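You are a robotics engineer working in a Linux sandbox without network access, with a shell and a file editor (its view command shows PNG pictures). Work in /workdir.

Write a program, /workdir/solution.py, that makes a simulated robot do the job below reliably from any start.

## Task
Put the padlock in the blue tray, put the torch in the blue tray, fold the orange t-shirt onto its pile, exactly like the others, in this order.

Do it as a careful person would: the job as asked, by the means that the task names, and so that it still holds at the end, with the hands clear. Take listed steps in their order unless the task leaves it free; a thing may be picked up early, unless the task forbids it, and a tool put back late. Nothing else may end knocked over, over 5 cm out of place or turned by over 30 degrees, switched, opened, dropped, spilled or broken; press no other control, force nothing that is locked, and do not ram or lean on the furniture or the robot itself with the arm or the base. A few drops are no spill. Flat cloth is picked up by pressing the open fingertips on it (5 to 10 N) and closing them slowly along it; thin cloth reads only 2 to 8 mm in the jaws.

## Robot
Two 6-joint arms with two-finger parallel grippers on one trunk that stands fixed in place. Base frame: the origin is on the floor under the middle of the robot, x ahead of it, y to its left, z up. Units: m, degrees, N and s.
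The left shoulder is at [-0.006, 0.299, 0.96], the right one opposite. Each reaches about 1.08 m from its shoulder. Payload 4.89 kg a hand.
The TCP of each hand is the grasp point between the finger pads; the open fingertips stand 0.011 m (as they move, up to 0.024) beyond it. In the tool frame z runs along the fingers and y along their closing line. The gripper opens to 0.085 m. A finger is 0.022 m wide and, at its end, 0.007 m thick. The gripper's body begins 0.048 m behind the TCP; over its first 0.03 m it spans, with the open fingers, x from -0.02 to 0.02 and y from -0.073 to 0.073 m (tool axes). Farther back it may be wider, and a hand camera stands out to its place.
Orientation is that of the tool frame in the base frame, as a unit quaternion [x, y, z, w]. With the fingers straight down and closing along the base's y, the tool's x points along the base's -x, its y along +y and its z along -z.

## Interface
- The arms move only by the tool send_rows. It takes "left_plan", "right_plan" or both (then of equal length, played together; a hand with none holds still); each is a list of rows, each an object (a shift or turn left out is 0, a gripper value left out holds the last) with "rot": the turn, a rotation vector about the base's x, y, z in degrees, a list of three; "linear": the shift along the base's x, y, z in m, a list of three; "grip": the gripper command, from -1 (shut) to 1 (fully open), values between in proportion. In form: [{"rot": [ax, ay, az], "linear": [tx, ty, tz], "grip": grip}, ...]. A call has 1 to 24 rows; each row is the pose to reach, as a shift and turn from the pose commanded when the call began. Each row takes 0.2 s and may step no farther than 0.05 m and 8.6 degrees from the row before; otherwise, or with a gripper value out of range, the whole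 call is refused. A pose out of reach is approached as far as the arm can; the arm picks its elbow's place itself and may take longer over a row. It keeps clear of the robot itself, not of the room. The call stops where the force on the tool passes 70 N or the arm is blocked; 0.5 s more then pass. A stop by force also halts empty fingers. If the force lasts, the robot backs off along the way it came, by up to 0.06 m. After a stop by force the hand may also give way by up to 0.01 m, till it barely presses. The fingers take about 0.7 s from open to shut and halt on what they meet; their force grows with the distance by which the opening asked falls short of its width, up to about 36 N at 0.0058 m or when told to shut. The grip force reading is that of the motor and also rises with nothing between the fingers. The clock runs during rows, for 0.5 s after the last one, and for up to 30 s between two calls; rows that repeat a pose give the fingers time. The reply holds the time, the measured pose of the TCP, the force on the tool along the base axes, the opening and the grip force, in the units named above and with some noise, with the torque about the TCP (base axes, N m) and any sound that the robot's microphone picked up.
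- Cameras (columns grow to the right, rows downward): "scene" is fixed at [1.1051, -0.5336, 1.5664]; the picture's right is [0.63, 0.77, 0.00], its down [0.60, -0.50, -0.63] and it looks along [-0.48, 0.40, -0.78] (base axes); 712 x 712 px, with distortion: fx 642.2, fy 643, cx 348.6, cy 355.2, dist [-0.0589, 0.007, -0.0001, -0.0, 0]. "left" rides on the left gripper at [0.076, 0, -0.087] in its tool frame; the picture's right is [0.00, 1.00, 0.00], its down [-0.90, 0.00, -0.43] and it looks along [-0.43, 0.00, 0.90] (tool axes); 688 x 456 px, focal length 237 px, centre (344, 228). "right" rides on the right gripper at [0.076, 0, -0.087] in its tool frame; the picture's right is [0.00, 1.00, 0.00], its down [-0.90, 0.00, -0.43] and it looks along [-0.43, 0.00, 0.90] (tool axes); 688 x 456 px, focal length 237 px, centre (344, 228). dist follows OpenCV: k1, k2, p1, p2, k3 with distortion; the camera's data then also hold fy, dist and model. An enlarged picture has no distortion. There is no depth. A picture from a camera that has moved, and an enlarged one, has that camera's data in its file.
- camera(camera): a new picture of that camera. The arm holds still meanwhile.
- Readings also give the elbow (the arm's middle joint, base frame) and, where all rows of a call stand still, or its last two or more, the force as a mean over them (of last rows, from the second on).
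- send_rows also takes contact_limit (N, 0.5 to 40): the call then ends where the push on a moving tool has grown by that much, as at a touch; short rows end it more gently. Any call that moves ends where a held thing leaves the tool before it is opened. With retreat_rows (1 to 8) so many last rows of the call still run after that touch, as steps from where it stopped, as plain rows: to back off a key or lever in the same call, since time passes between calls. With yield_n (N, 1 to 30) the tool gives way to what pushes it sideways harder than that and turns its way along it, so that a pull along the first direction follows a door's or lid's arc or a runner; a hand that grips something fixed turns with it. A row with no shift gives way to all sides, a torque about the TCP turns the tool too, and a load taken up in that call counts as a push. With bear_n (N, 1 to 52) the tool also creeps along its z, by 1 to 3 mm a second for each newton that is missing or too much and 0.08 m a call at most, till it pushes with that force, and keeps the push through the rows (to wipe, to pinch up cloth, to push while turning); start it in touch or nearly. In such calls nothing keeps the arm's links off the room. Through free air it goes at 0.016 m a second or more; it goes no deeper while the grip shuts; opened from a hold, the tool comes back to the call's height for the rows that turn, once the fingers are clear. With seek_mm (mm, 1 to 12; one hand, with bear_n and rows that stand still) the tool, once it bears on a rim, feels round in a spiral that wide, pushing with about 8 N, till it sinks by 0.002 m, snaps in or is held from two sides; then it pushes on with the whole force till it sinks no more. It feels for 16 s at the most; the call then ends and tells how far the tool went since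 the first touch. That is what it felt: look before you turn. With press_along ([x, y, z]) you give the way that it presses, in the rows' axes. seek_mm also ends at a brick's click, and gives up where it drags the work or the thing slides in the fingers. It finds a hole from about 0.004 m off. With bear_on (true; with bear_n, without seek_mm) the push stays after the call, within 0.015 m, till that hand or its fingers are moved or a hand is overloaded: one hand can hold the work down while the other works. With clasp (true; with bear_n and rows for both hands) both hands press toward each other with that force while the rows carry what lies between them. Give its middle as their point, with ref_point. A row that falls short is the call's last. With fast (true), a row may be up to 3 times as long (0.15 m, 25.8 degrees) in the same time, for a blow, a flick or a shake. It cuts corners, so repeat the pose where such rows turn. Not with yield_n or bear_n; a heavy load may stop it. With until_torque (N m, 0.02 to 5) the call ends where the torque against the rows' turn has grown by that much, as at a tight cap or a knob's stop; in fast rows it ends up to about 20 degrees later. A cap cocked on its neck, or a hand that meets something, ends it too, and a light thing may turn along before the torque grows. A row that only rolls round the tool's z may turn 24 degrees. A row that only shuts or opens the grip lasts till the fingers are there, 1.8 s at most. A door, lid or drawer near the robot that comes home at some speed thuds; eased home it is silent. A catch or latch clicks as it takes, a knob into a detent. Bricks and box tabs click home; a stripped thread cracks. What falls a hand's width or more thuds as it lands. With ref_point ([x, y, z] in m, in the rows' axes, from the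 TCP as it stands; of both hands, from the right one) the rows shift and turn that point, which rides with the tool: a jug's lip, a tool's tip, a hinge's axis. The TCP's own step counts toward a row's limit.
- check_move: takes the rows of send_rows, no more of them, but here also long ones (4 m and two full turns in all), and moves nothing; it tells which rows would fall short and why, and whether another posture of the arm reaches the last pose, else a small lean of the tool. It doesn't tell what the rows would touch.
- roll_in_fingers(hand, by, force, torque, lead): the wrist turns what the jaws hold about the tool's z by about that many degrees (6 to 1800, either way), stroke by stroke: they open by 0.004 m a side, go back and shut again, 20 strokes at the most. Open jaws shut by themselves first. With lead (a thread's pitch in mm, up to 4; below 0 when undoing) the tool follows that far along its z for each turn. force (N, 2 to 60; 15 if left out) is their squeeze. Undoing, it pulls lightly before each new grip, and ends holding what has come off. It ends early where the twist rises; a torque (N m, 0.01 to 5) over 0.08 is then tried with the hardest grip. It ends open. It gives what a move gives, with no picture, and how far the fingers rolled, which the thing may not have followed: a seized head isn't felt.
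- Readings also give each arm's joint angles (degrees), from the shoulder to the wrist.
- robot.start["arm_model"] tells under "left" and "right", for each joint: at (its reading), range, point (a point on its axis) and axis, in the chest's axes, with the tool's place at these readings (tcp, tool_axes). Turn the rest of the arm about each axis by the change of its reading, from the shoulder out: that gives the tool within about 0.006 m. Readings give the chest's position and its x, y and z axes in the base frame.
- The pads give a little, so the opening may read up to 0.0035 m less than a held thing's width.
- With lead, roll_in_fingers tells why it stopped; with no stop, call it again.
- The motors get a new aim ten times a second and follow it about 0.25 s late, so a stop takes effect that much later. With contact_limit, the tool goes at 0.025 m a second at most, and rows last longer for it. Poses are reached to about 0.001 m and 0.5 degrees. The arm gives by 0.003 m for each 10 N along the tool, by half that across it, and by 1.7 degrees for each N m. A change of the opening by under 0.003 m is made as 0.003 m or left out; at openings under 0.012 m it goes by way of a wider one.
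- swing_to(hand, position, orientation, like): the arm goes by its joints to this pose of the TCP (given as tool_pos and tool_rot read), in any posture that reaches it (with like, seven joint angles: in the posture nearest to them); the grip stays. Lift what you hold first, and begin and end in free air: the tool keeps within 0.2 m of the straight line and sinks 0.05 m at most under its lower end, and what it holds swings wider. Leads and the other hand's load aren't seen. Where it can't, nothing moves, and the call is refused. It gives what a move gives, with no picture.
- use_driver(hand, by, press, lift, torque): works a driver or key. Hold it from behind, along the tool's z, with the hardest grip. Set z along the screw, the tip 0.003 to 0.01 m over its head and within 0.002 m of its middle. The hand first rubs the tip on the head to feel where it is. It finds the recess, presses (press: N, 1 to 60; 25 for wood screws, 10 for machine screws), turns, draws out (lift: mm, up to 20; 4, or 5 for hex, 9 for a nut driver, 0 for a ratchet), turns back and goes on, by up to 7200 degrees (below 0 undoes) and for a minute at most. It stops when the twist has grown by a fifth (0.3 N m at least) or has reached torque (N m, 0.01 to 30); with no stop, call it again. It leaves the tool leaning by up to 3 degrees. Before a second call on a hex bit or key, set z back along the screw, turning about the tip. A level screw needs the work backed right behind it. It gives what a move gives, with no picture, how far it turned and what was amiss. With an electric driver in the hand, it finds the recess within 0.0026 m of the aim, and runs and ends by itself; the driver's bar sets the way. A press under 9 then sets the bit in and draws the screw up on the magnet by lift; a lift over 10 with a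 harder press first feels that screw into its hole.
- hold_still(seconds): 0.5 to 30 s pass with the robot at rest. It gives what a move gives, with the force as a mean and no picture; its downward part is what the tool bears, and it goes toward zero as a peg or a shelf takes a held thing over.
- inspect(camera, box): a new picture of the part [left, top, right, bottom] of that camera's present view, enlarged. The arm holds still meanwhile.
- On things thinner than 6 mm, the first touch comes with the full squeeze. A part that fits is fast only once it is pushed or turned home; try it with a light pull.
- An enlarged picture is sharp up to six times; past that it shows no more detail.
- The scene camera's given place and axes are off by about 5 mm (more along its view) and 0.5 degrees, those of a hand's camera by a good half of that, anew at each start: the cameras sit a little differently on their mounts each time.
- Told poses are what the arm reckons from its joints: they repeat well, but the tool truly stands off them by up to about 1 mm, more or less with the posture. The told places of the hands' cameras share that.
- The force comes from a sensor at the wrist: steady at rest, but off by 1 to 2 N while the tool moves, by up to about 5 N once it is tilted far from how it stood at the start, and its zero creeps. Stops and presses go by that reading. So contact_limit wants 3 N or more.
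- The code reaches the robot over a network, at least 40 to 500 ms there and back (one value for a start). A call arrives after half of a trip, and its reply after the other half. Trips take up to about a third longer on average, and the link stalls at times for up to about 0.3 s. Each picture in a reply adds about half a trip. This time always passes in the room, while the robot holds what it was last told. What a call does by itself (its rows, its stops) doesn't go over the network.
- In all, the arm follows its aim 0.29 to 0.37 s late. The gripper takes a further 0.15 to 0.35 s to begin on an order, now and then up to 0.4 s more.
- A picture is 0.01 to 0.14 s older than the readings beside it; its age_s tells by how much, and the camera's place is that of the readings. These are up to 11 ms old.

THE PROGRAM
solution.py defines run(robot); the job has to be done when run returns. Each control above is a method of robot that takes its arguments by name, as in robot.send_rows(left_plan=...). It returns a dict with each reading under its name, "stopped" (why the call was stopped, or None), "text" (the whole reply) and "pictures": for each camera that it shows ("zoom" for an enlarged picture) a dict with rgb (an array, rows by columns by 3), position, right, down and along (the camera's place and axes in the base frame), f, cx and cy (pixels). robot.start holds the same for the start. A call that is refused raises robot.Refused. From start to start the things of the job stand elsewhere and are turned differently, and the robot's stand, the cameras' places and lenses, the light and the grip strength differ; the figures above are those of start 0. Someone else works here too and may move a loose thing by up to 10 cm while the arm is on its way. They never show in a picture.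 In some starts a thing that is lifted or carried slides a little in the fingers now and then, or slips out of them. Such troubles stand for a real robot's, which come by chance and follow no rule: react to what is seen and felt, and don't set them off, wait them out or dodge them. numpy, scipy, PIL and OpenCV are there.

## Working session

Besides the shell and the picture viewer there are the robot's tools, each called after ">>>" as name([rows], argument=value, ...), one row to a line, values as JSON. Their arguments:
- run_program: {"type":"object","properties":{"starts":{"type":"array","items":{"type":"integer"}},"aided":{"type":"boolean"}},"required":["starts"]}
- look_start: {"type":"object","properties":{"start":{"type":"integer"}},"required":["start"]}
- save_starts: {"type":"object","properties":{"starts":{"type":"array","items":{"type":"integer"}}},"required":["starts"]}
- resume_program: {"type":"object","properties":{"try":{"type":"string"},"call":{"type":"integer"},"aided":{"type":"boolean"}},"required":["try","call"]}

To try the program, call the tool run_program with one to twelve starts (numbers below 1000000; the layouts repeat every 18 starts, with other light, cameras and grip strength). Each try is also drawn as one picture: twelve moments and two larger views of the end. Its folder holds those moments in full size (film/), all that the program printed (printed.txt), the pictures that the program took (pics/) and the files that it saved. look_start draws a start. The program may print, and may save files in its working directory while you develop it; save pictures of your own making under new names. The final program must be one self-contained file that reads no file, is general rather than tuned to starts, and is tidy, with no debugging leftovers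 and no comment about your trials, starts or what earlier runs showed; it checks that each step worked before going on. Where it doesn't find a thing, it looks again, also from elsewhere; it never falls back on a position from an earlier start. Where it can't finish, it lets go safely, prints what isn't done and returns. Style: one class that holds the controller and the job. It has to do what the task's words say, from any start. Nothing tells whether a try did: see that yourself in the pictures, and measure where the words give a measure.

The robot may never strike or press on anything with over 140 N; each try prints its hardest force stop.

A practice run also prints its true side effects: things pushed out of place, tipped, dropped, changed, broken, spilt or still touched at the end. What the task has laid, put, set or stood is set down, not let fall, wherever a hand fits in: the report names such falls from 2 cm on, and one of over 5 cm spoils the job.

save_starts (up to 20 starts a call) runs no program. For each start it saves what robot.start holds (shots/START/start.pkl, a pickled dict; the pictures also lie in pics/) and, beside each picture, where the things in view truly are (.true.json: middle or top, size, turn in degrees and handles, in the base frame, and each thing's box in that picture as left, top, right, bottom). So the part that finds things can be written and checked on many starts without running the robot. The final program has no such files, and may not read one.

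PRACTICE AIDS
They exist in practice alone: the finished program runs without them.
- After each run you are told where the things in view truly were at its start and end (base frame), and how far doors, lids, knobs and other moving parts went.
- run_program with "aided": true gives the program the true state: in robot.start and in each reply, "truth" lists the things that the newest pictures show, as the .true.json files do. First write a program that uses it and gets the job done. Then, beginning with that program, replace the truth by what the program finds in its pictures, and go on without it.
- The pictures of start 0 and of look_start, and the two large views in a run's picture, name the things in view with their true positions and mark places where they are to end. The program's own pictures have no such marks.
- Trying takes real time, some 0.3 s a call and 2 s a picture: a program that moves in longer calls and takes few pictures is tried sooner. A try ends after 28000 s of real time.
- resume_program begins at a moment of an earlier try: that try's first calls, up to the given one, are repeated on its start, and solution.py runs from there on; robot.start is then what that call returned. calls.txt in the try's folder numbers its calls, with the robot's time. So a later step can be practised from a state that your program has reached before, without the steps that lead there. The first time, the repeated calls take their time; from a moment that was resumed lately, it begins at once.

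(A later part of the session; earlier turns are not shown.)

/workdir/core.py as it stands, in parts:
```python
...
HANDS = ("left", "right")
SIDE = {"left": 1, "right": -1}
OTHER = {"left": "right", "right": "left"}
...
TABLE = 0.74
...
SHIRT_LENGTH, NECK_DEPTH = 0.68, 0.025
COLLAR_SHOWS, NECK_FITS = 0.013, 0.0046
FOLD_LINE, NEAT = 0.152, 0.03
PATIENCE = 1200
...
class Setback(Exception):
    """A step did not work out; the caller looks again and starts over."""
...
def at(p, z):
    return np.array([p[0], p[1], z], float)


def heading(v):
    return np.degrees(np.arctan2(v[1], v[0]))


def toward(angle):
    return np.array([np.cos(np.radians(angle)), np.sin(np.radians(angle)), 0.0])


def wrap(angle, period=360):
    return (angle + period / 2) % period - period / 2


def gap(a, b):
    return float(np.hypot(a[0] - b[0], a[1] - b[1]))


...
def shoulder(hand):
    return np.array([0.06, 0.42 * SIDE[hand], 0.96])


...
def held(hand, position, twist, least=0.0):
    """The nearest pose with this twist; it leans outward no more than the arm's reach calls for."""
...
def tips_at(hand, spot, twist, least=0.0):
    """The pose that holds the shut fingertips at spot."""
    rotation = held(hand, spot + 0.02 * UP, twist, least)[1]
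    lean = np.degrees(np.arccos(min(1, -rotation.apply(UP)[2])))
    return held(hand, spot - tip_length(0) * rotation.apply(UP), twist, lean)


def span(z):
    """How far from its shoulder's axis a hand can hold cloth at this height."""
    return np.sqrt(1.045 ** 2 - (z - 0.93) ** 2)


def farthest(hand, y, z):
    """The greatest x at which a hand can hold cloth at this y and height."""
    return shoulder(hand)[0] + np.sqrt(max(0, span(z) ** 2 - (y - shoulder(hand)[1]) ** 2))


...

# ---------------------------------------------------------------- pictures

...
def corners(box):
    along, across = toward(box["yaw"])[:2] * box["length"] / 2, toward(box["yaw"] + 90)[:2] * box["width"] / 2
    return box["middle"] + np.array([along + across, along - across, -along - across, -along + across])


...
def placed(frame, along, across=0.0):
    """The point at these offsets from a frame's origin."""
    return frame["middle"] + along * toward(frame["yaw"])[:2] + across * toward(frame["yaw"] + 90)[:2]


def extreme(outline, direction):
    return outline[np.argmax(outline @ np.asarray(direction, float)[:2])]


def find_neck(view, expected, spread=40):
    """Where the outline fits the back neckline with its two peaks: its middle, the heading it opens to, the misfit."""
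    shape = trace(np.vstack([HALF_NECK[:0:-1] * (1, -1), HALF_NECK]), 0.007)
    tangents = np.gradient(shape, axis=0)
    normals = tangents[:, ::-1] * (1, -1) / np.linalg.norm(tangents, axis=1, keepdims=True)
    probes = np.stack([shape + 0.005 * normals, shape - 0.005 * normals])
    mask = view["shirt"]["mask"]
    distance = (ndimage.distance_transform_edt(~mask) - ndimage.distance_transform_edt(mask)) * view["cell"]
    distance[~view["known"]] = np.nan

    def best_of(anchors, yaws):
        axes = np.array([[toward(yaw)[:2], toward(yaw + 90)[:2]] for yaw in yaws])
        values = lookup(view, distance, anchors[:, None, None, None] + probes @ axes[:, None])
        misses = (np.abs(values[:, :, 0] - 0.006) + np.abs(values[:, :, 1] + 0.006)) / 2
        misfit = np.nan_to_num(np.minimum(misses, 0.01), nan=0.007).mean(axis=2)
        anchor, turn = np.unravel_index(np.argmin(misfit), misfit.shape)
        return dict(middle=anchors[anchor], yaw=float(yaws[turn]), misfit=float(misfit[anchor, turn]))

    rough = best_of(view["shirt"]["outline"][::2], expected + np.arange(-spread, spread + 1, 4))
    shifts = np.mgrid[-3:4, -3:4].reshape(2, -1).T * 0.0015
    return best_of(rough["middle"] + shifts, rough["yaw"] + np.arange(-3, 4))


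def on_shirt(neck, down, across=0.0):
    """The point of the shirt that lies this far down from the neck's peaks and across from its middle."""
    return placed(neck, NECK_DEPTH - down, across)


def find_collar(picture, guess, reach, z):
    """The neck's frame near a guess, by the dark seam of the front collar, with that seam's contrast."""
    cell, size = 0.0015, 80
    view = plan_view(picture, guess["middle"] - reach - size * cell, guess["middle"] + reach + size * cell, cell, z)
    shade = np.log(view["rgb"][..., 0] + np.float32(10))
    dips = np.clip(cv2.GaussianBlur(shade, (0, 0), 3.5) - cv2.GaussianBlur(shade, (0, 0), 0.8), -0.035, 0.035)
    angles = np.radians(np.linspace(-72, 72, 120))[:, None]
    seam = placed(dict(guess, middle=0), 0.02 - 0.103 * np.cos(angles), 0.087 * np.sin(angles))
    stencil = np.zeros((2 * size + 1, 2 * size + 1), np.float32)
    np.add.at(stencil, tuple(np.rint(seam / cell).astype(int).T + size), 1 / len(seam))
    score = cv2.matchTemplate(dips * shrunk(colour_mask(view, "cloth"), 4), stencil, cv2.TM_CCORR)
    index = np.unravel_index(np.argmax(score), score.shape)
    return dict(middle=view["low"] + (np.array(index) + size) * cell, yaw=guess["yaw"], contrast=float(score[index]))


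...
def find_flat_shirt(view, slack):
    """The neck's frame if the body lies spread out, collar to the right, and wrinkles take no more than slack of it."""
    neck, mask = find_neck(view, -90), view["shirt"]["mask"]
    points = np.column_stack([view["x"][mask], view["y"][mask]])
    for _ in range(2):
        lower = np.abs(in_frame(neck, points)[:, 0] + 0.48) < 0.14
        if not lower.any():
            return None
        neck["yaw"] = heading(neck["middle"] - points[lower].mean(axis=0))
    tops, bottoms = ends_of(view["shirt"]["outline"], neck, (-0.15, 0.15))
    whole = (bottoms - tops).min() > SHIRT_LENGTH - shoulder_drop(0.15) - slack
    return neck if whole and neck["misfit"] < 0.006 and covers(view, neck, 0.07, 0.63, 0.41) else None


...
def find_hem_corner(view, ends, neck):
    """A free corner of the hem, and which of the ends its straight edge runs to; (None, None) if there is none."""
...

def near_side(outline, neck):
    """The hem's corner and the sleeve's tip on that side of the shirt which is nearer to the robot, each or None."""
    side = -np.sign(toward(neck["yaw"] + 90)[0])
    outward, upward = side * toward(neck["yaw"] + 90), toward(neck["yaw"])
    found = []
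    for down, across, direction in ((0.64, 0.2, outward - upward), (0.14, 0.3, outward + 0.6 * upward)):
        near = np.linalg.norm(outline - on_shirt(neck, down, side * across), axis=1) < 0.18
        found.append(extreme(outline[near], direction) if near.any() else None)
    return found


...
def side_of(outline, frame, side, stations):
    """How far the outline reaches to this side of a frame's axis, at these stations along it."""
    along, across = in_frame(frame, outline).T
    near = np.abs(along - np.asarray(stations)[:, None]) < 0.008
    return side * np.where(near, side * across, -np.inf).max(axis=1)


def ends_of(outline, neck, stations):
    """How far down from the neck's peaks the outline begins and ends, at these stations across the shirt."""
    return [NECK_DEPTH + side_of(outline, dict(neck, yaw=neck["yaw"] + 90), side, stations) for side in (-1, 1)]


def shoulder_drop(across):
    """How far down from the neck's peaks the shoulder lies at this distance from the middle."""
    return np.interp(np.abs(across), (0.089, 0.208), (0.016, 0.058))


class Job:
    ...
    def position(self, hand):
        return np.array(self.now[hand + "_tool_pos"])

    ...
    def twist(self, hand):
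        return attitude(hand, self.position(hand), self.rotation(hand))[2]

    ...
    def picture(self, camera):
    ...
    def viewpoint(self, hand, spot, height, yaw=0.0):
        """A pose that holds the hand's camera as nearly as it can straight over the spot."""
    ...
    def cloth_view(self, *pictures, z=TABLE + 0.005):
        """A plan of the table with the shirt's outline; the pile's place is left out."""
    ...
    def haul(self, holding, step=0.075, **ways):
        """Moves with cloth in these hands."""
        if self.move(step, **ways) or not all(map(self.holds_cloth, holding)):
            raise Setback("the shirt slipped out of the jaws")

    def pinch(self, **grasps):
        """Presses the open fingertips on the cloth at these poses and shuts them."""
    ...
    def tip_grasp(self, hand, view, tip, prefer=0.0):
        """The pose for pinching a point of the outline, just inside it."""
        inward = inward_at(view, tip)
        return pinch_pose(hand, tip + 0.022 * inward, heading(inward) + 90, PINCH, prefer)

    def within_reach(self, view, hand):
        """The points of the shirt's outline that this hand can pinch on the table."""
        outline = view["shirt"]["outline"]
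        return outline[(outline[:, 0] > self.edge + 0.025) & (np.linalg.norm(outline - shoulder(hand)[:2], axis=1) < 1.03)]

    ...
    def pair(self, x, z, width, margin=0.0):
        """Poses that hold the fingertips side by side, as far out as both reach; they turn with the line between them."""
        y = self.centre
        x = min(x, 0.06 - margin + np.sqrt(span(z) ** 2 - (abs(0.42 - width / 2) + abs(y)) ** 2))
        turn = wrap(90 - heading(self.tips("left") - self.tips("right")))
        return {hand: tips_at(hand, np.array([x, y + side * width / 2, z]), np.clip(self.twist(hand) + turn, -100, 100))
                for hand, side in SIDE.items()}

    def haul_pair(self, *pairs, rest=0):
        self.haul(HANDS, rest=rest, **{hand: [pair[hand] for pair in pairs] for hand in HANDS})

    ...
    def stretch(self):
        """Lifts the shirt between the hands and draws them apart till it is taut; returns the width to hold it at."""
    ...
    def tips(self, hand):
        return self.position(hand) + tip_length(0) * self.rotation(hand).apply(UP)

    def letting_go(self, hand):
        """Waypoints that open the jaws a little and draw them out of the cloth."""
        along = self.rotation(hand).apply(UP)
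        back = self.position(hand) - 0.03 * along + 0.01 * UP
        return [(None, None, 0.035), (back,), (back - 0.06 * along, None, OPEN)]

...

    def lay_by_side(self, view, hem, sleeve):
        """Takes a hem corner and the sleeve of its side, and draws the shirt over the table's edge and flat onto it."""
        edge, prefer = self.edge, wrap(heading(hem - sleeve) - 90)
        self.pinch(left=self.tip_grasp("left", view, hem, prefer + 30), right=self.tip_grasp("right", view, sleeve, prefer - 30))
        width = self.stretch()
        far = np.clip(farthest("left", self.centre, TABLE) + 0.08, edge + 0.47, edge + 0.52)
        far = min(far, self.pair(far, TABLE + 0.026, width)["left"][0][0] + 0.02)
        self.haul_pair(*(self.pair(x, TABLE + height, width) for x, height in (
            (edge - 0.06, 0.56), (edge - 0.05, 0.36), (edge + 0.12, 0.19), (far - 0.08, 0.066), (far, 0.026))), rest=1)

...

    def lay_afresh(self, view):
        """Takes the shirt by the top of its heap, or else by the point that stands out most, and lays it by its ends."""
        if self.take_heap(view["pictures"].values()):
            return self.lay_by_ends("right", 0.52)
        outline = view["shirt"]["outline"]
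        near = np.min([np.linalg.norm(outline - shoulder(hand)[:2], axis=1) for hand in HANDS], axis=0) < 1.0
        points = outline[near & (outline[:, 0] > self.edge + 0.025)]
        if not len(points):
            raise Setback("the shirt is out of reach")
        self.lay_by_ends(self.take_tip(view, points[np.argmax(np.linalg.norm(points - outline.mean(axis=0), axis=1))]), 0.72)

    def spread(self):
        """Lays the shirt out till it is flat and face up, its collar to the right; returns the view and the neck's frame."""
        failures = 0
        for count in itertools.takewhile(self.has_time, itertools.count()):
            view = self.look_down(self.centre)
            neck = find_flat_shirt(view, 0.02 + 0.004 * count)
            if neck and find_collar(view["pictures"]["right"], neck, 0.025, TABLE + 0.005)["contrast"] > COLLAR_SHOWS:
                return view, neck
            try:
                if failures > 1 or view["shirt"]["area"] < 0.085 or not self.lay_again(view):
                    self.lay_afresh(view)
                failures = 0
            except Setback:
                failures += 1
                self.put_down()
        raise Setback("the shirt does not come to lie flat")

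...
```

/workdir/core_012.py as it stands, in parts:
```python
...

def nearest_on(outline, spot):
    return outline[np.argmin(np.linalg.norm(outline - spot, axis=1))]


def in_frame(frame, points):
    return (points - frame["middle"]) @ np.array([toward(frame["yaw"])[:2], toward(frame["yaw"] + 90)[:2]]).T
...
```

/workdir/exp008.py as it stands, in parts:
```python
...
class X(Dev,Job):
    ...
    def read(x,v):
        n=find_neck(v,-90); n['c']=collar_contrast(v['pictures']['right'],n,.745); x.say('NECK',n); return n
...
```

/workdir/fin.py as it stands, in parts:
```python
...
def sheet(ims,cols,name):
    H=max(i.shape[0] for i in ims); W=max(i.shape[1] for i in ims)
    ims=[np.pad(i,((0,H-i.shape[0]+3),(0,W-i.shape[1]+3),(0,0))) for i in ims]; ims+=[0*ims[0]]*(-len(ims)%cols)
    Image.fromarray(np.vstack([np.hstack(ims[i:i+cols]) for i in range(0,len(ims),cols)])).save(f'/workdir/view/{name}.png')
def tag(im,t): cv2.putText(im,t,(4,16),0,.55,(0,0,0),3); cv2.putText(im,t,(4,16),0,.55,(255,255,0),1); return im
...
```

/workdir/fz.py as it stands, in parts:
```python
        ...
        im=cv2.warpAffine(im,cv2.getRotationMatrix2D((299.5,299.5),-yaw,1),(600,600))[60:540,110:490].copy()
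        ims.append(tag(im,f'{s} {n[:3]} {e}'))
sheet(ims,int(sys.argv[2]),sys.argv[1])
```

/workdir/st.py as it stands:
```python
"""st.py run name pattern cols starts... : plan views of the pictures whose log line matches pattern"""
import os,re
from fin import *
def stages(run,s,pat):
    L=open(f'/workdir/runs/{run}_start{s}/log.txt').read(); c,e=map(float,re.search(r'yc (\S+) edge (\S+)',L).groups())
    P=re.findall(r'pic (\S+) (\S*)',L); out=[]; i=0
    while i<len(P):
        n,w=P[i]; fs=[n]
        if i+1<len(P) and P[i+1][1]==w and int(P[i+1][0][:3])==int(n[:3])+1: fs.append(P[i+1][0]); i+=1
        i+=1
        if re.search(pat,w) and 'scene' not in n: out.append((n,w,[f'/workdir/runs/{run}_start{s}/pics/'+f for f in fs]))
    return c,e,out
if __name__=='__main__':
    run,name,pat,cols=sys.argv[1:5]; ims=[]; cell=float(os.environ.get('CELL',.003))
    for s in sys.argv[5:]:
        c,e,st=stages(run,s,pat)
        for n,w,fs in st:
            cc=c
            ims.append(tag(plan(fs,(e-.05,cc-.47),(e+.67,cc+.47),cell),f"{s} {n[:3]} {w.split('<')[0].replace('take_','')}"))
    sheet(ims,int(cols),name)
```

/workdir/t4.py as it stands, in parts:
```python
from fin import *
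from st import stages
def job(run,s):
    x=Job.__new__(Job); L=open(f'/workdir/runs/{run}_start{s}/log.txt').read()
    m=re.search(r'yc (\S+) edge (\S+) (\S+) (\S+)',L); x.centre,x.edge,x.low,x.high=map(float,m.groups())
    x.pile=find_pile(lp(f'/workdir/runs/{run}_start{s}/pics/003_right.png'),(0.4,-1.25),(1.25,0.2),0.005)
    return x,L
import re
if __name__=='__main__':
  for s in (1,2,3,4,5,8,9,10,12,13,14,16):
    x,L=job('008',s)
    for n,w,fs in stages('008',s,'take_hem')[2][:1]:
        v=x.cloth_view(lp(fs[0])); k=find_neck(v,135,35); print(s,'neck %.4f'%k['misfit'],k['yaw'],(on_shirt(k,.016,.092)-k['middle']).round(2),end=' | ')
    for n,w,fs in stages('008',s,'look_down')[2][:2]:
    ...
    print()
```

View /workdir/view/f1.png

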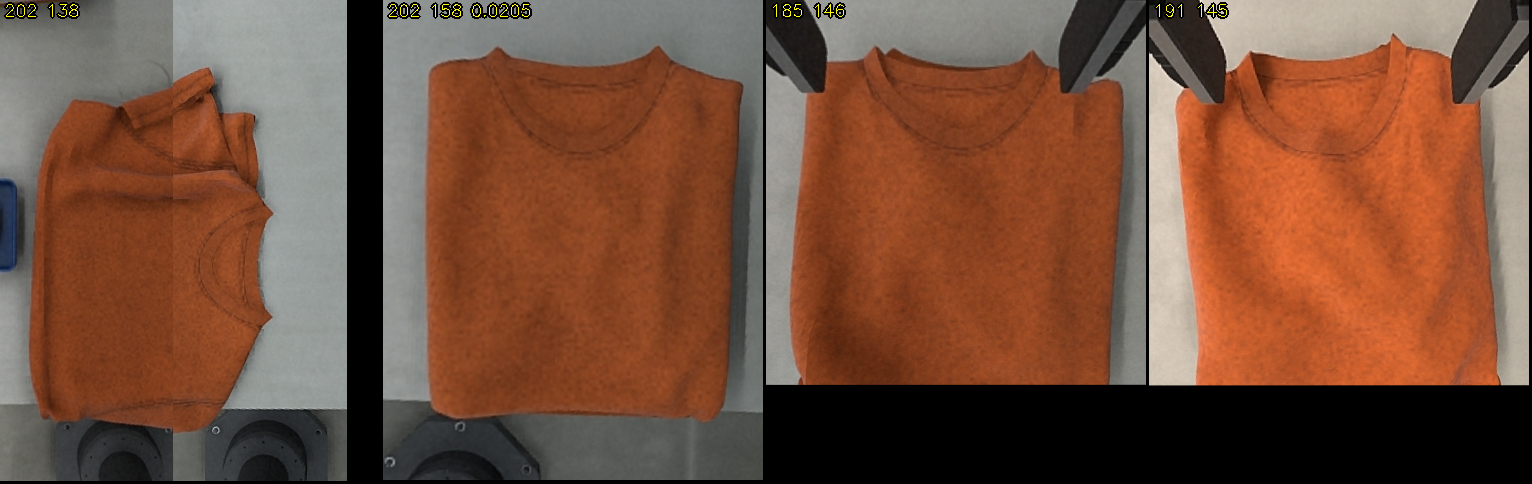

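View /workdir/runs/013_start202/film.png

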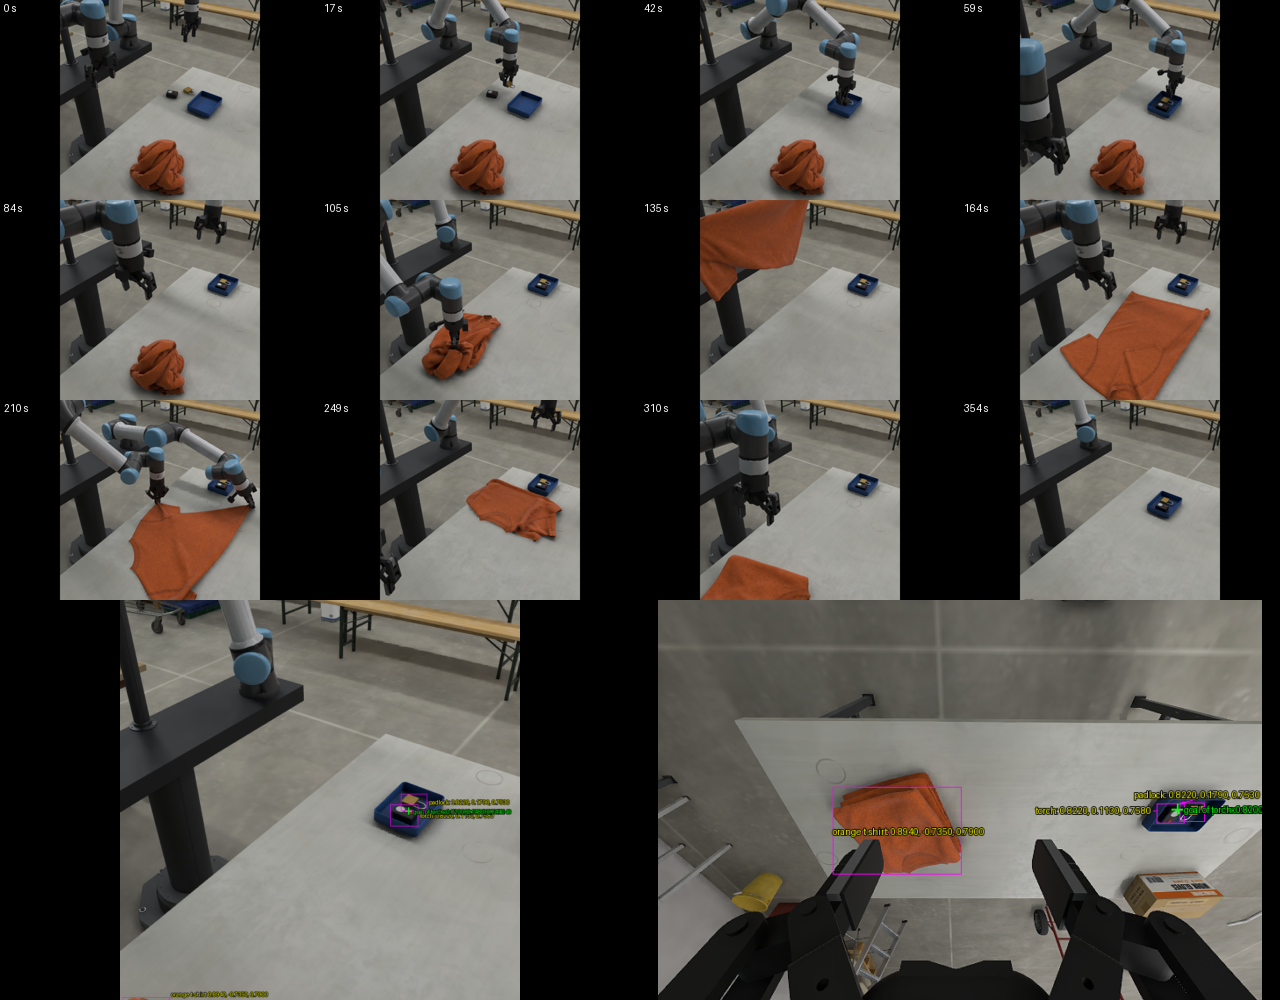

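```bash
cd /workdir && cp core.py core_013.py && python3 - <<'E'
s=open('core.py').read()
def rep(a,b):
    global s
    assert s.count(a)==1,(s.count(a),a)
    s=s.replace(a,b)
rep('''COLLAR_SHOWS, NECK_FITS = 0.013, 0.0046
''','''BY_NECK, BY_SLEEVE = (0.036, -0.147), (0.11, -0.28)
COLLAR_SHOWS, NECK_FITS = 0.013, 0.0032
''')
rep('''def find_neck(view, expected, spread=40):''','''def nearest_on(outline, spot):
    return outline[np.argmin(np.linalg.norm(outline - spot, axis=1))]


def find_neck(view, expected, spread=40):''')
rep('''    """The neck's frame if the body lies spread out, collar to the right, and wrinkles take no more than slack of it."""''',
'''    """The neck's frame if the body lies spread out, collar to the right, and wrinkles or flaps take no more than slack."""''')
rep('''    whole = (bottoms - tops).min() > SHIRT_LENGTH - shoulder_drop(0.15) - slack
''','''    whole = ((bottoms - tops).min() > SHIRT_LENGTH - shoulder_drop(0.15) - slack
             and side_of(view["shirt"]["outline"], neck, 1, [-0.1])[0] > 0.32 - 2 * slack)
''')
rep('''def near_side(outline, neck):
    """The hem's corner and the sleeve's tip on that side of the shirt which is nearer to the robot, each or None."""
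    side = -np.sign(toward(neck["yaw"] + 90)[0])
    outward, upward = side * toward(neck["yaw"] + 90), toward(neck["yaw"])
    found = []
    for down, across, direction in ((0.64, 0.2, outward - upward), (0.14, 0.3, outward + 0.6 * upward)):
        near = np.linalg.norm(outline - on_shirt(neck, down, side * across), axis=1) < 0.18
        found.append(extreme(outline[near], direction) if near.any() else None)
    return found
''','''def near_corner(outline, neck, down, across, rise):
    """The outline's corner about this place of the shirt, on the side nearer to the robot, or None."""
    side = -np.sign(toward(neck["yaw"] + 90)[0])
    near = np.linalg.norm(outline - on_shirt(neck, down, side * across), axis=1) < 0.18
    return extreme(outline[near], side * toward(neck["yaw"] + 90) + rise * toward(neck["yaw"])) if near.any() else None


def face_up(view, neck):
    return find_collar(view["pictures"]["right"], neck, 0.025, TABLE + 0.005)["contrast"] > COLLAR_SHOWS
''')
rep('''        """Poses that hold the fingertips side by side, as far out as both reach; they turn with the line between them."""
        y = self.centre
        x = min(x, 0.06 - margin + np.sqrt(span(z) ** 2 - (abs(0.42 - width / 2) + abs(y)) ** 2))
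        turn = wrap(90 - heading(self.tips("left") - self.tips("right")))
        return {hand: tips_at(hand, np.array([x, y + side * width / 2, z]), np.clip(self.twist(hand) + turn, -100, 100))
                for hand, side in SIDE.items()}
''','''        """Poses that hold the fingertips side by side, no farther out than each reaches; they turn with the line between them."""
        ys = {hand: self.centre + side * width / 2 for hand, side in SIDE.items()}
        turn = wrap(90 - heading(self.tips("left") - self.tips("right")))
        return {hand: tips_at(hand, np.array([min(x, farthest(hand, y, z) - margin), y, z]), np.clip(self.twist(hand) + turn, -100, 100))
                for hand, y in ys.items()}
''')
a=s.index('    def lay_by_side(self, view, hem, sleeve):'); b=s.index('    def lay_afresh(self, view):')
s=s[:a]+'''    def take_two(self, view, left, right):
        """Pinches two points of the outline and stretches the shirt between them; returns the width to hold it at."""
        prefer = wrap(heading(left - right) - 90)
        self.pinch(left=self.tip_grasp("left", view, left, prefer + 30), right=self.tip_grasp("right", view, right, prefer - 30))
        return self.stretch()

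    def take_shoulder(self, width):
        """From the hem's corners: trails the shoulders onto the table and takes the left one with the right hand."""
        edge = self.edge
        far = min(edge + 0.45, *(farthest(hand, self.centre + side * width / 2, TABLE + 0.35) for hand, side in SIDE.items()))
        height = 0.75 - (far - edge)
        self.haul_pair(*(self.pair(x, TABLE + rise, width) for x, rise in (
            (edge - 0.05, 0.72), (edge - 0.06, height + 0.05), (far, height), (far, 0.16))))
        aside = held("left", self.position("left") + (-0.02, 0.37 - width / 2, 0.03), self.twist("left"))
        self.haul(["left"], left=[(), (), (), aside], rest=1,
                  right=self.letting_go("right") + [self.viewpoint("right", (edge + 0.2, self.centre), 0.42)])
        view = self.cloth_view(self.picture("right"))
        outline, neck = self.within_reach(view, "right"), find_neck(view, 180, 35)
        if not len(outline):
            raise Setback("the shirt's shoulder is out of reach")
        tip = nearest_on(outline, on_shirt(neck, *BY_NECK)) if neck["misfit"] < 0.004 else extreme(outline, (-1, 0.6))
        self.pinch(right=self.tip_grasp("right", view, tip, -40))
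        return self.stretch()

    def lay_by_side(self, width):
        """Draws the shirt, held by one of its sides, over the table's edge and flat onto the table."""
        edge = self.edge
        far = np.clip(farthest("left", self.centre, TABLE) + 0.08, edge + 0.48, edge + 0.52)
        self.haul_pair(*(self.pair(x, TABLE + height, width, margin) for x, height, margin in (
            (edge - 0.06, 0.56, 0), (edge - 0.05, 0.36, 0), (edge + 0.12, 0.19, 0), (far - 0.08, 0.066, 0.06), (far, 0.026, 0))), rest=1)

    def lay_again(self, view):
        """Lays the shirt out anew by the best points that its outline shows; False if it shows none.

        Laying it by its near side turns it over. Held by the neck, it comes down with the other sleeve well on the
        table; held by that sleeve, it comes down whole. So the first hold serves for face down, the second for face up.
        """
        outlines = {hand: self.within_reach(view, hand) for hand in HANDS}
        if not all(map(len, outlines.values())):
            return False
        ends = {hand: extreme(outlines[hand], (1, side)) for hand, side in SIDE.items()}
        neck = find_neck(view, 0, 180)
        front = face_up(view, neck)
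        neck = neck if neck["misfit"] < NECK_FITS * (1.5 if front else 1) else None
        hem = neck and near_corner(outlines["left"], neck, 0.64, 0.2, -1)
        sleeve = neck and near_corner(outlines["right"], neck, 0.14, 0.3, 0.6)
        halved = neck and hem is None and abs(wrap(neck["yaw"] + 90)) < 25
        corner, joined = (None, None) if halved else find_hem_corner(view, ends, neck)
        if hem is not None and abs(wrap(neck["yaw"] + 110)) < 45 and (front or joined != "left" or gap(corner, hem) < 0.1):
            top = nearest_on(outlines["right"], on_shirt(neck, *(BY_NECK if front else BY_SLEEVE)))
            self.lay_by_side(self.take_two(view, hem, top))
        elif joined and (ends[joined] - corner)[1] * SIDE[joined] > 0.1 and gap(corner, shoulder(OTHER[joined])) < 1.02:
            width = self.take_two(view, **{joined: ends[joined], OTHER[joined]: corner})
            self.lay_by_side(self.take_shoulder(width) if width < 0.48 else width)
        elif joined:
            self.lay_by_ends(self.take_tip(view, corner), 0.76)
        elif sleeve is not None:
            self.lay_by_ends(self.take_tip(view, sleeve, ["right"]), 0.76, True)
        else:
            return False
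        return True

'''+s[b:]
rep('''            neck = find_flat_shirt(view, 0.02 + 0.004 * count)
            if neck and find_collar(view["pictures"]["right"], neck, 0.025, TABLE + 0.005)["contrast"] > COLLAR_SHOWS:
                return view, neck
            try:
                if failures > 1 or view["shirt"]["area"] < 0.085 or not self.lay_again(view):''','''            neck = find_flat_shirt(view, 0.03 + 0.002 * count)
            if neck and face_up(view, neck):
                return view, neck
            try:
                if failures > 1 or count % 7 == 0 or view["shirt"]["area"] < 0.085 or not self.lay_again(view):''')
open('core.py','w').write(s)
E
cat > t5.py <<'E'
"""decision test on saved lays: t5.py name pattern run starts...  (what lay_again would do)"""
from t4 import *
import core
class Dec(Job):
    def take_two(s,v,left,right): s.pts=[left,right]; s.act='two'; return .4
    def take_shoulder(s,w): s.act='HEM'; return .6
    def lay_by_side(s,w): s.act='side' if s.act=='two' else s.act
    def take_tip(s,v,tip,hands=None): s.pts=[tip]; return 'left'
    def lay_by_ends(s,*a): s.act='ends'
def show(x,v,label):
    x.__class__=Dec; x.pts=[]; x.act='fresh'
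    k=find_neck(v,0,180); c=find_collar(v['pictures']['right'],k,.025,.745)['contrast']
    f=find_flat_shirt(v,.036); more=''
    if k['misfit']<.005 and abs(wrap(k['yaw']+90))<25:
        g=find_flat_shirt(v,.2) or k; o=v['shirt']['outline']; t,b=ends_of(o,g,(-.15,.15)); more=f"L{(b-t)[0]*1e3:.0f},{(b-t)[1]*1e3:.0f} u{side_of(o,g,1,[-.1])[0]*1e3:.0f}"
    if f and face_up(v,f): x.act='FLAT'
    elif v['shirt']['area']>.085: x.lay_again(v)
    im=v['rgb'].copy(); im[~v['seen']]//=3
    P=lambda p:tuple(np.rint((p-v['low'])/v['cell'])[::-1].astype(int).tolist())
    for p in x.pts: cv2.circle(im,P(p),6,(0,255,0),-1)
    if k['misfit']<.0048: cv2.line(im,P(k['middle']),P(placed(k,.05)),(0,255,255),3)
    m=P(np.array([x.edge,x.centre])); im=im[20:280,max(0,m[0]-185):m[0]+185][::-1,::-1]
    im=tag(cv2.resize(np.ascontiguousarray(im),None,fx=.7,fy=.7,interpolation=cv2.INTER_AREA),f"{label} {k['misfit']*1e4:.0f} c{c*1e3:.0f} {x.act}")
    cv2.putText(im,more,(4,im.shape[0]-3),0,.45,(255,255,0),1); return im
if __name__=='__main__':
    name,pat,run=sys.argv[1:4]; ims=[]
    for s in sys.argv[4:]:
        x,L=job(run,s); x.pile=dict(x.pile,middle=x.pile['middle']-(0,corners(x.pile)[:,1].max()-x.low))
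        for n,w,fs in stages(run,s,pat)[2][int(os.environ.get('FROM',1)):int(os.environ.get('TO',99))]:
            ps=list(map(lp,fs)); v=dict(x.cloth_view(*ps),pictures=dict(right=ps[-1]))
            if 'take_shoulder' in w:
                k=find_neck(v,180,35); im=v['rgb'].copy(); im[~v['seen']]//=3; o=x.within_reach(v,'right')
                P=lambda p:tuple(np.rint((p-v['low'])/v['cell'])[::-1].astype(int).tolist())
                cv2.circle(im,P(nearest_on(o,on_shirt(k,*BY_NECK)) if k['misfit']<.004 else extreme(o,(-1,.6))),6,(0,255,0),-1)
                m=P(np.array([x.edge,x.centre])); im=im[20:280,max(0,m[0]-185):m[0]+185][::-1,::-1]
                ims.append(tag(cv2.resize(np.ascontiguousarray(im),None,fx=.7,fy=.7,interpolation=cv2.INTER_AREA),f"{s} {n[:3]} {k['misfit']*1e4:.0f} trail"))
            else: ims.append(show(x,v,f'{s} {n[:3]}'))
    sheet(ims,6,name)
E
sed -i 's/^from t4 import \*/from t4 import *\nimport os/' t5.py; TO=6 python3 t5.py c1 'look_down<spread' 013 198 199 200 202 203 204 206 207 208 212 214 215; cat dry.py; cat fake.py
```

```text
"""dry.py MODE [layout]: MODE = sequence of views after the heap: N,H (diagonals), n,h (mirrored), T (face down)"""
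import sys; sys.path.insert(0,'/workdir')
import os,time; os.chdir('/tmp')
from fake import *
import core, traceback
HALF=[(0,.025),(.042,.019),(.076,0),(.089,.016),(.208,.058),(.358,.168),(.285,.303),(.235,.283),(.235,.675)]
SH=np.array(HALF+[(-u,v) for u,v in HALF[:0:-1]])
def render(x,*polys,lim=None):
    low=np.array((x.edge-.1,x.low-.3)); X,Y=np.meshgrid(np.arange(low[0],x.edge+.7,.0025),np.arange(low[1],x.high+.2,.0025),indexing='ij')
    m=np.zeros(X.shape,np.uint8)
    for poly in polys: cv2.fillPoly(m,[np.rint((np.array(poly)-low)/.0025)[:,::-1].astype(np.int32)],1)
    m=m>0; v=dict(low=low,cell=.0025,x=X,y=Y,seen=X>x.edge); m&=v['seen']
    if lim: m&=lim(X,Y)
    v['known']=shrunk(v['seen'],4); v['shirt']=pieces(v,m,.004)[0]; return v
def diagonal(x,A,mirror):
    B=np.array((-.225,.665)); A=np.array(A); d=unit(B-A); q=SH-(A+B)/2; a,b=q@d,q@(-d[1],d[0]); a=a*(-1 if mirror else 1)
    return render(x,*[np.column_stack([x.last+sg*b,x.centre+a]) for sg in(1,-1)],lim=lambda X,Y:X<x.last+.01)
G={}
core.find_collar=lambda p,g,r,z: dict(g,contrast=.005 if G['v']=='T' else .03)
class Y(Job):
    def picture(s,c): return None
    def look_closely(s,h,f,r,z): s.travel(**{h:s.viewpoint(h,r['middle'],z)}); return r
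    def look_at_pile(s,g): s.travel(right=s.viewpoint('right',g['middle'],.46,g['yaw']+90),rest=1); s.pile=dict(s.pile,**g)
    def fold_error(s): s.look_at_pile(s.pile); return 0
    def working_place(s,l):
        s.wp=super().working_place(l); return s.wp
    def lay_on_pile(s,*a): s.at=s.pile; super().lay_on_pile(*a)
    def fold_in_half(s,*a): s.g=super().fold_in_half(*a); s.w=gap(s.tips('left'),s.tips('right')); return s.g
    def put_down(s):
        e=sys.exc_info()[1]
        if e: print('   SB',e,[q.name for q in traceback.extract_tb(e.__traceback__)])
        super().put_down()
    def cloth_view(s,*a,**k):
        st=[f.name for f in traceback.extract_stack()]; e,c=s.edge,s.centre
        if 'take_lowest' in st:
            h=[h for h in HANDS if s.opening(h)<.02][0]; p=s.position(h)[:2]; t=np.array([e+.08,c-.17*SIDE[h]]); return render(s,[t,p+(.05,0),p-(.05,0)])
        ts=lambda ax,y:np.column_stack([ax+SH[:,0],y+SH[:,1]])
        if 'measure_half' in st: ax,y=s.g['middle']; return render(s,ts(ax,y-.025),lim=lambda X,Y:Y<y+.325)
        if 'look_down' in st: G['v']=G['q'].pop(0) if G['q'] else 'F'
        v=G['v']
        if v=='0': m=np.array([e+.3,s.low+.3]); return render(s,m+[(.1,.1),(.1,-.1),(-.1,-.1),(-.1,.1)])
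        if v in 'Nn': return diagonal(s,(.34,.17),v=='n')
        if v in 'Hh':
            sg=1 if v=='H' else -1; f=s.last; return render(s,[(f,c+sg*.36),(f-.37,c+sg*.11),(f-.2,c-sg*.2),(f-.26,c-sg*.22),(f-.26,c-sg*.36),(f,c-sg*.36)])
        return render(s,ts(s.last-.2,c-.35),lim=lambda X,Y:X<s.last+.02)
    def look_down(s,*a):
        s.last=((s.tips('left')+s.tips('right'))/2)[0]; return super().look_down(*a)
    def move(s,*a,**k):
        if k.get('contact_limit')==3:
            w=.76 if 'lay_by_ends' in [f.name for f in traceback.extract_stack()] else .6
            k={h:(s.position(h)+(0,sd*(w-s.held_width())/2,0),) for h,sd in SIDE.items()}
        return super().move(*a,**k)
MODE=sys.argv[1]
for no in (sorted(LAY) if len(sys.argv)<3 else map(int,sys.argv[2:])):
    G['q']=list('0'+MODE)
    f=Fake(); f.Refused=KeyError; x=Y(f); x.no=no; setup(x,no); t=f.t; t0=time.process_time(); x.wp=x.at=x.g=x.pile; x.w=0
    try: x.fold_shirt(0); x.put_back()
    except Setback as e: print('SB',e,[q.name for q in traceback.extract_tb(e.__traceback__)][1:])
    W={}
    for w in f.warn:
        k=(w[0],w[1])
        if k not in W or (w[1]=='clear' and w[2]<W[k][0]): W[k]=w[2:]
    r=lambda q:(*q['middle'].round(2).tolist(),round(q['yaw']))
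    print(no,'e%.2f c%.2f'%(x.edge,x.centre),'t',round(f.t-t),'w%.2f ax%.2f'%(x.w,x.g['middle'][0]-x.edge),r(x.wp),r(x.at),str(W).replace('np.float64',''))
"""kinematic dry run of motion plans: no physics"""
import sys; sys.path.insert(0,'/workdir')
from core import *
class Fake:
    def __init__(s):
        s.p={'left':np.array([.5,.55,1.2]),'right':np.array([.5,-.55,1.2])}; s.R={h:turned(0,10) for h in HANDS}; s.w={h:OPEN for h in HANDS}; s.t=0; s.warn=[]; s.start=s.state(); s.minclear=9
    def state(s):
        o={'stopped':None,'text':'','time_s':s.t}
        for h in HANDS: o.update({h+'_tool_pos':s.p[h].tolist(),h+'_tool_rot':s.R[h].as_quat().tolist(),h+'_gripper_width':max(s.w[h],.003),h+'_contact_force':[0,0,0]})
        return o
    def send_rows(s,**k):
        base={h:(s.p[h],s.R[h]) for h in HANDS}; n=max(len(k.get(h+'_plan',[])) for h in HANDS); assert n<=24
        import traceback
        who=[f.name for f in traceback.extract_stack() if f.name not in('<module>','send','play','move','send_rows','travel','haul','haul_pair','pinch','guide')][-1]
        for i in range(n):
            for h in HANDS:
                if h+'_plan' not in k: continue
                r=k[h+'_plan'][i]; p=base[h][0]+r['linear']; R=Rot.from_rotvec(r['rot'],degrees=True)*base[h][1]; m=3 if k.get('fast') else 1
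                assert np.linalg.norm(p-s.p[h])<=.05*m+1e-6 and np.degrees((R*s.R[h].inv()).magnitude())<=8.6*m,'step'
                s.p[h],s.R[h]=p,R
                if 'grip' in r: s.w[h]=(r['grip']+1)/2*OPEN
                if not reachable(h,p,R,2): s.warn.append((who,h,p.round(2).tolist(),None if joints(h,p,R) is None else joints(h,p,R).round().tolist()))
            c=clearance(s.p,s.R)
            if c<0.03: s.warn.append((who,'clear',round(c,3),s.p['left'].round(2).tolist(),s.p['right'].round(2).tolist()))
        s.t+=n*.2+.9
        return s.state()
def chain(h,p,R):
    q=joints(h,p,R)
    if q is None: return None
    side=SIDE[h]; sw=np.radians(-side*q[0]); o=np.array([np.cos(sw),np.sin(sw),0]); sd=np.array([-o[1],o[0],0]); l,e=np.radians(q[1:3])
    sh=shoulder(h); el=sh+.425*(o*np.sin(l)+UP*np.cos(l)); w1=el+.392*(o*np.sin(l+e)+UP*np.cos(l+e)); a=R.apply(UP); w=p-.242*a
    w2=w1-side*.134*sd
    return [(sh-side*.137*sd,el-side*.137*sd,.06),(el-side*.137*sd,el,.06),(el,w1,.05),(w1,w2,.05),(w2,w,.05),(w,p-.06*a,.05),(p-.06*a,p+.02*a,.03),(p+R.apply([.076,0,-.087]),p+R.apply([.03,0,-.1]),.03)]
def clearance(P,R):
    A,B=chain('left',P['left'],R['left']),chain('right',P['right'],R['right'])
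    if A is None or B is None: return 9
    t=np.linspace(0,1,8)[:,None]
    pa=np.vstack([a+(b-a)*t for a,b,r in A]); ra=np.repeat([r for *_,r in A],8); pb=np.vstack([a+(b-a)*t for a,b,r in B]); rb=np.repeat([r for *_,r in B],8)
    return (np.linalg.norm(pa[:,None]-pb[None],axis=2)-ra[:,None]-rb[None]).min()
LAY={3:(.45,.25,(.76,-.61),-10),5:(.45,.25,(.78,-.52),-5),7:(.5,.2,(.79,-.74),15),0:(.6,0.,(.84,-.91),10),1:(.5,.3,(.76,-.56),20),10:(.45,.3,(.78,-.46),-10),13:(.45,.15,(.78,-.68),-5),14:(.6,.4,(.95,-.4),5),15:(.6,.4,(.83,-.55),5),16:(.6,.5,(.92,-.39),-5),2:(.5,.2,(.75,-.74),15),4:(.55,.15,(.88,-.72),20),6:(.55,.15,(.83,-.78),-5),9:(.55,.4,(.82,-.4),15),8:(.45,.15,(.68,-.68),-5),17:(.55,.5,(.86,-.31),5),12:(.45,.45,(.73,-.52),20)}
def setup(x,no):
    e,ty,pm,py=LAY[no]; x.edge=e; x.tray=dict(middle=np.array([e+.27,ty]),yaw=90.,length=.17,width=.13); x.pile=dict(middle=np.array(pm),yaw=float(py),length=.35,width=.28); x.end=ty+.345
```

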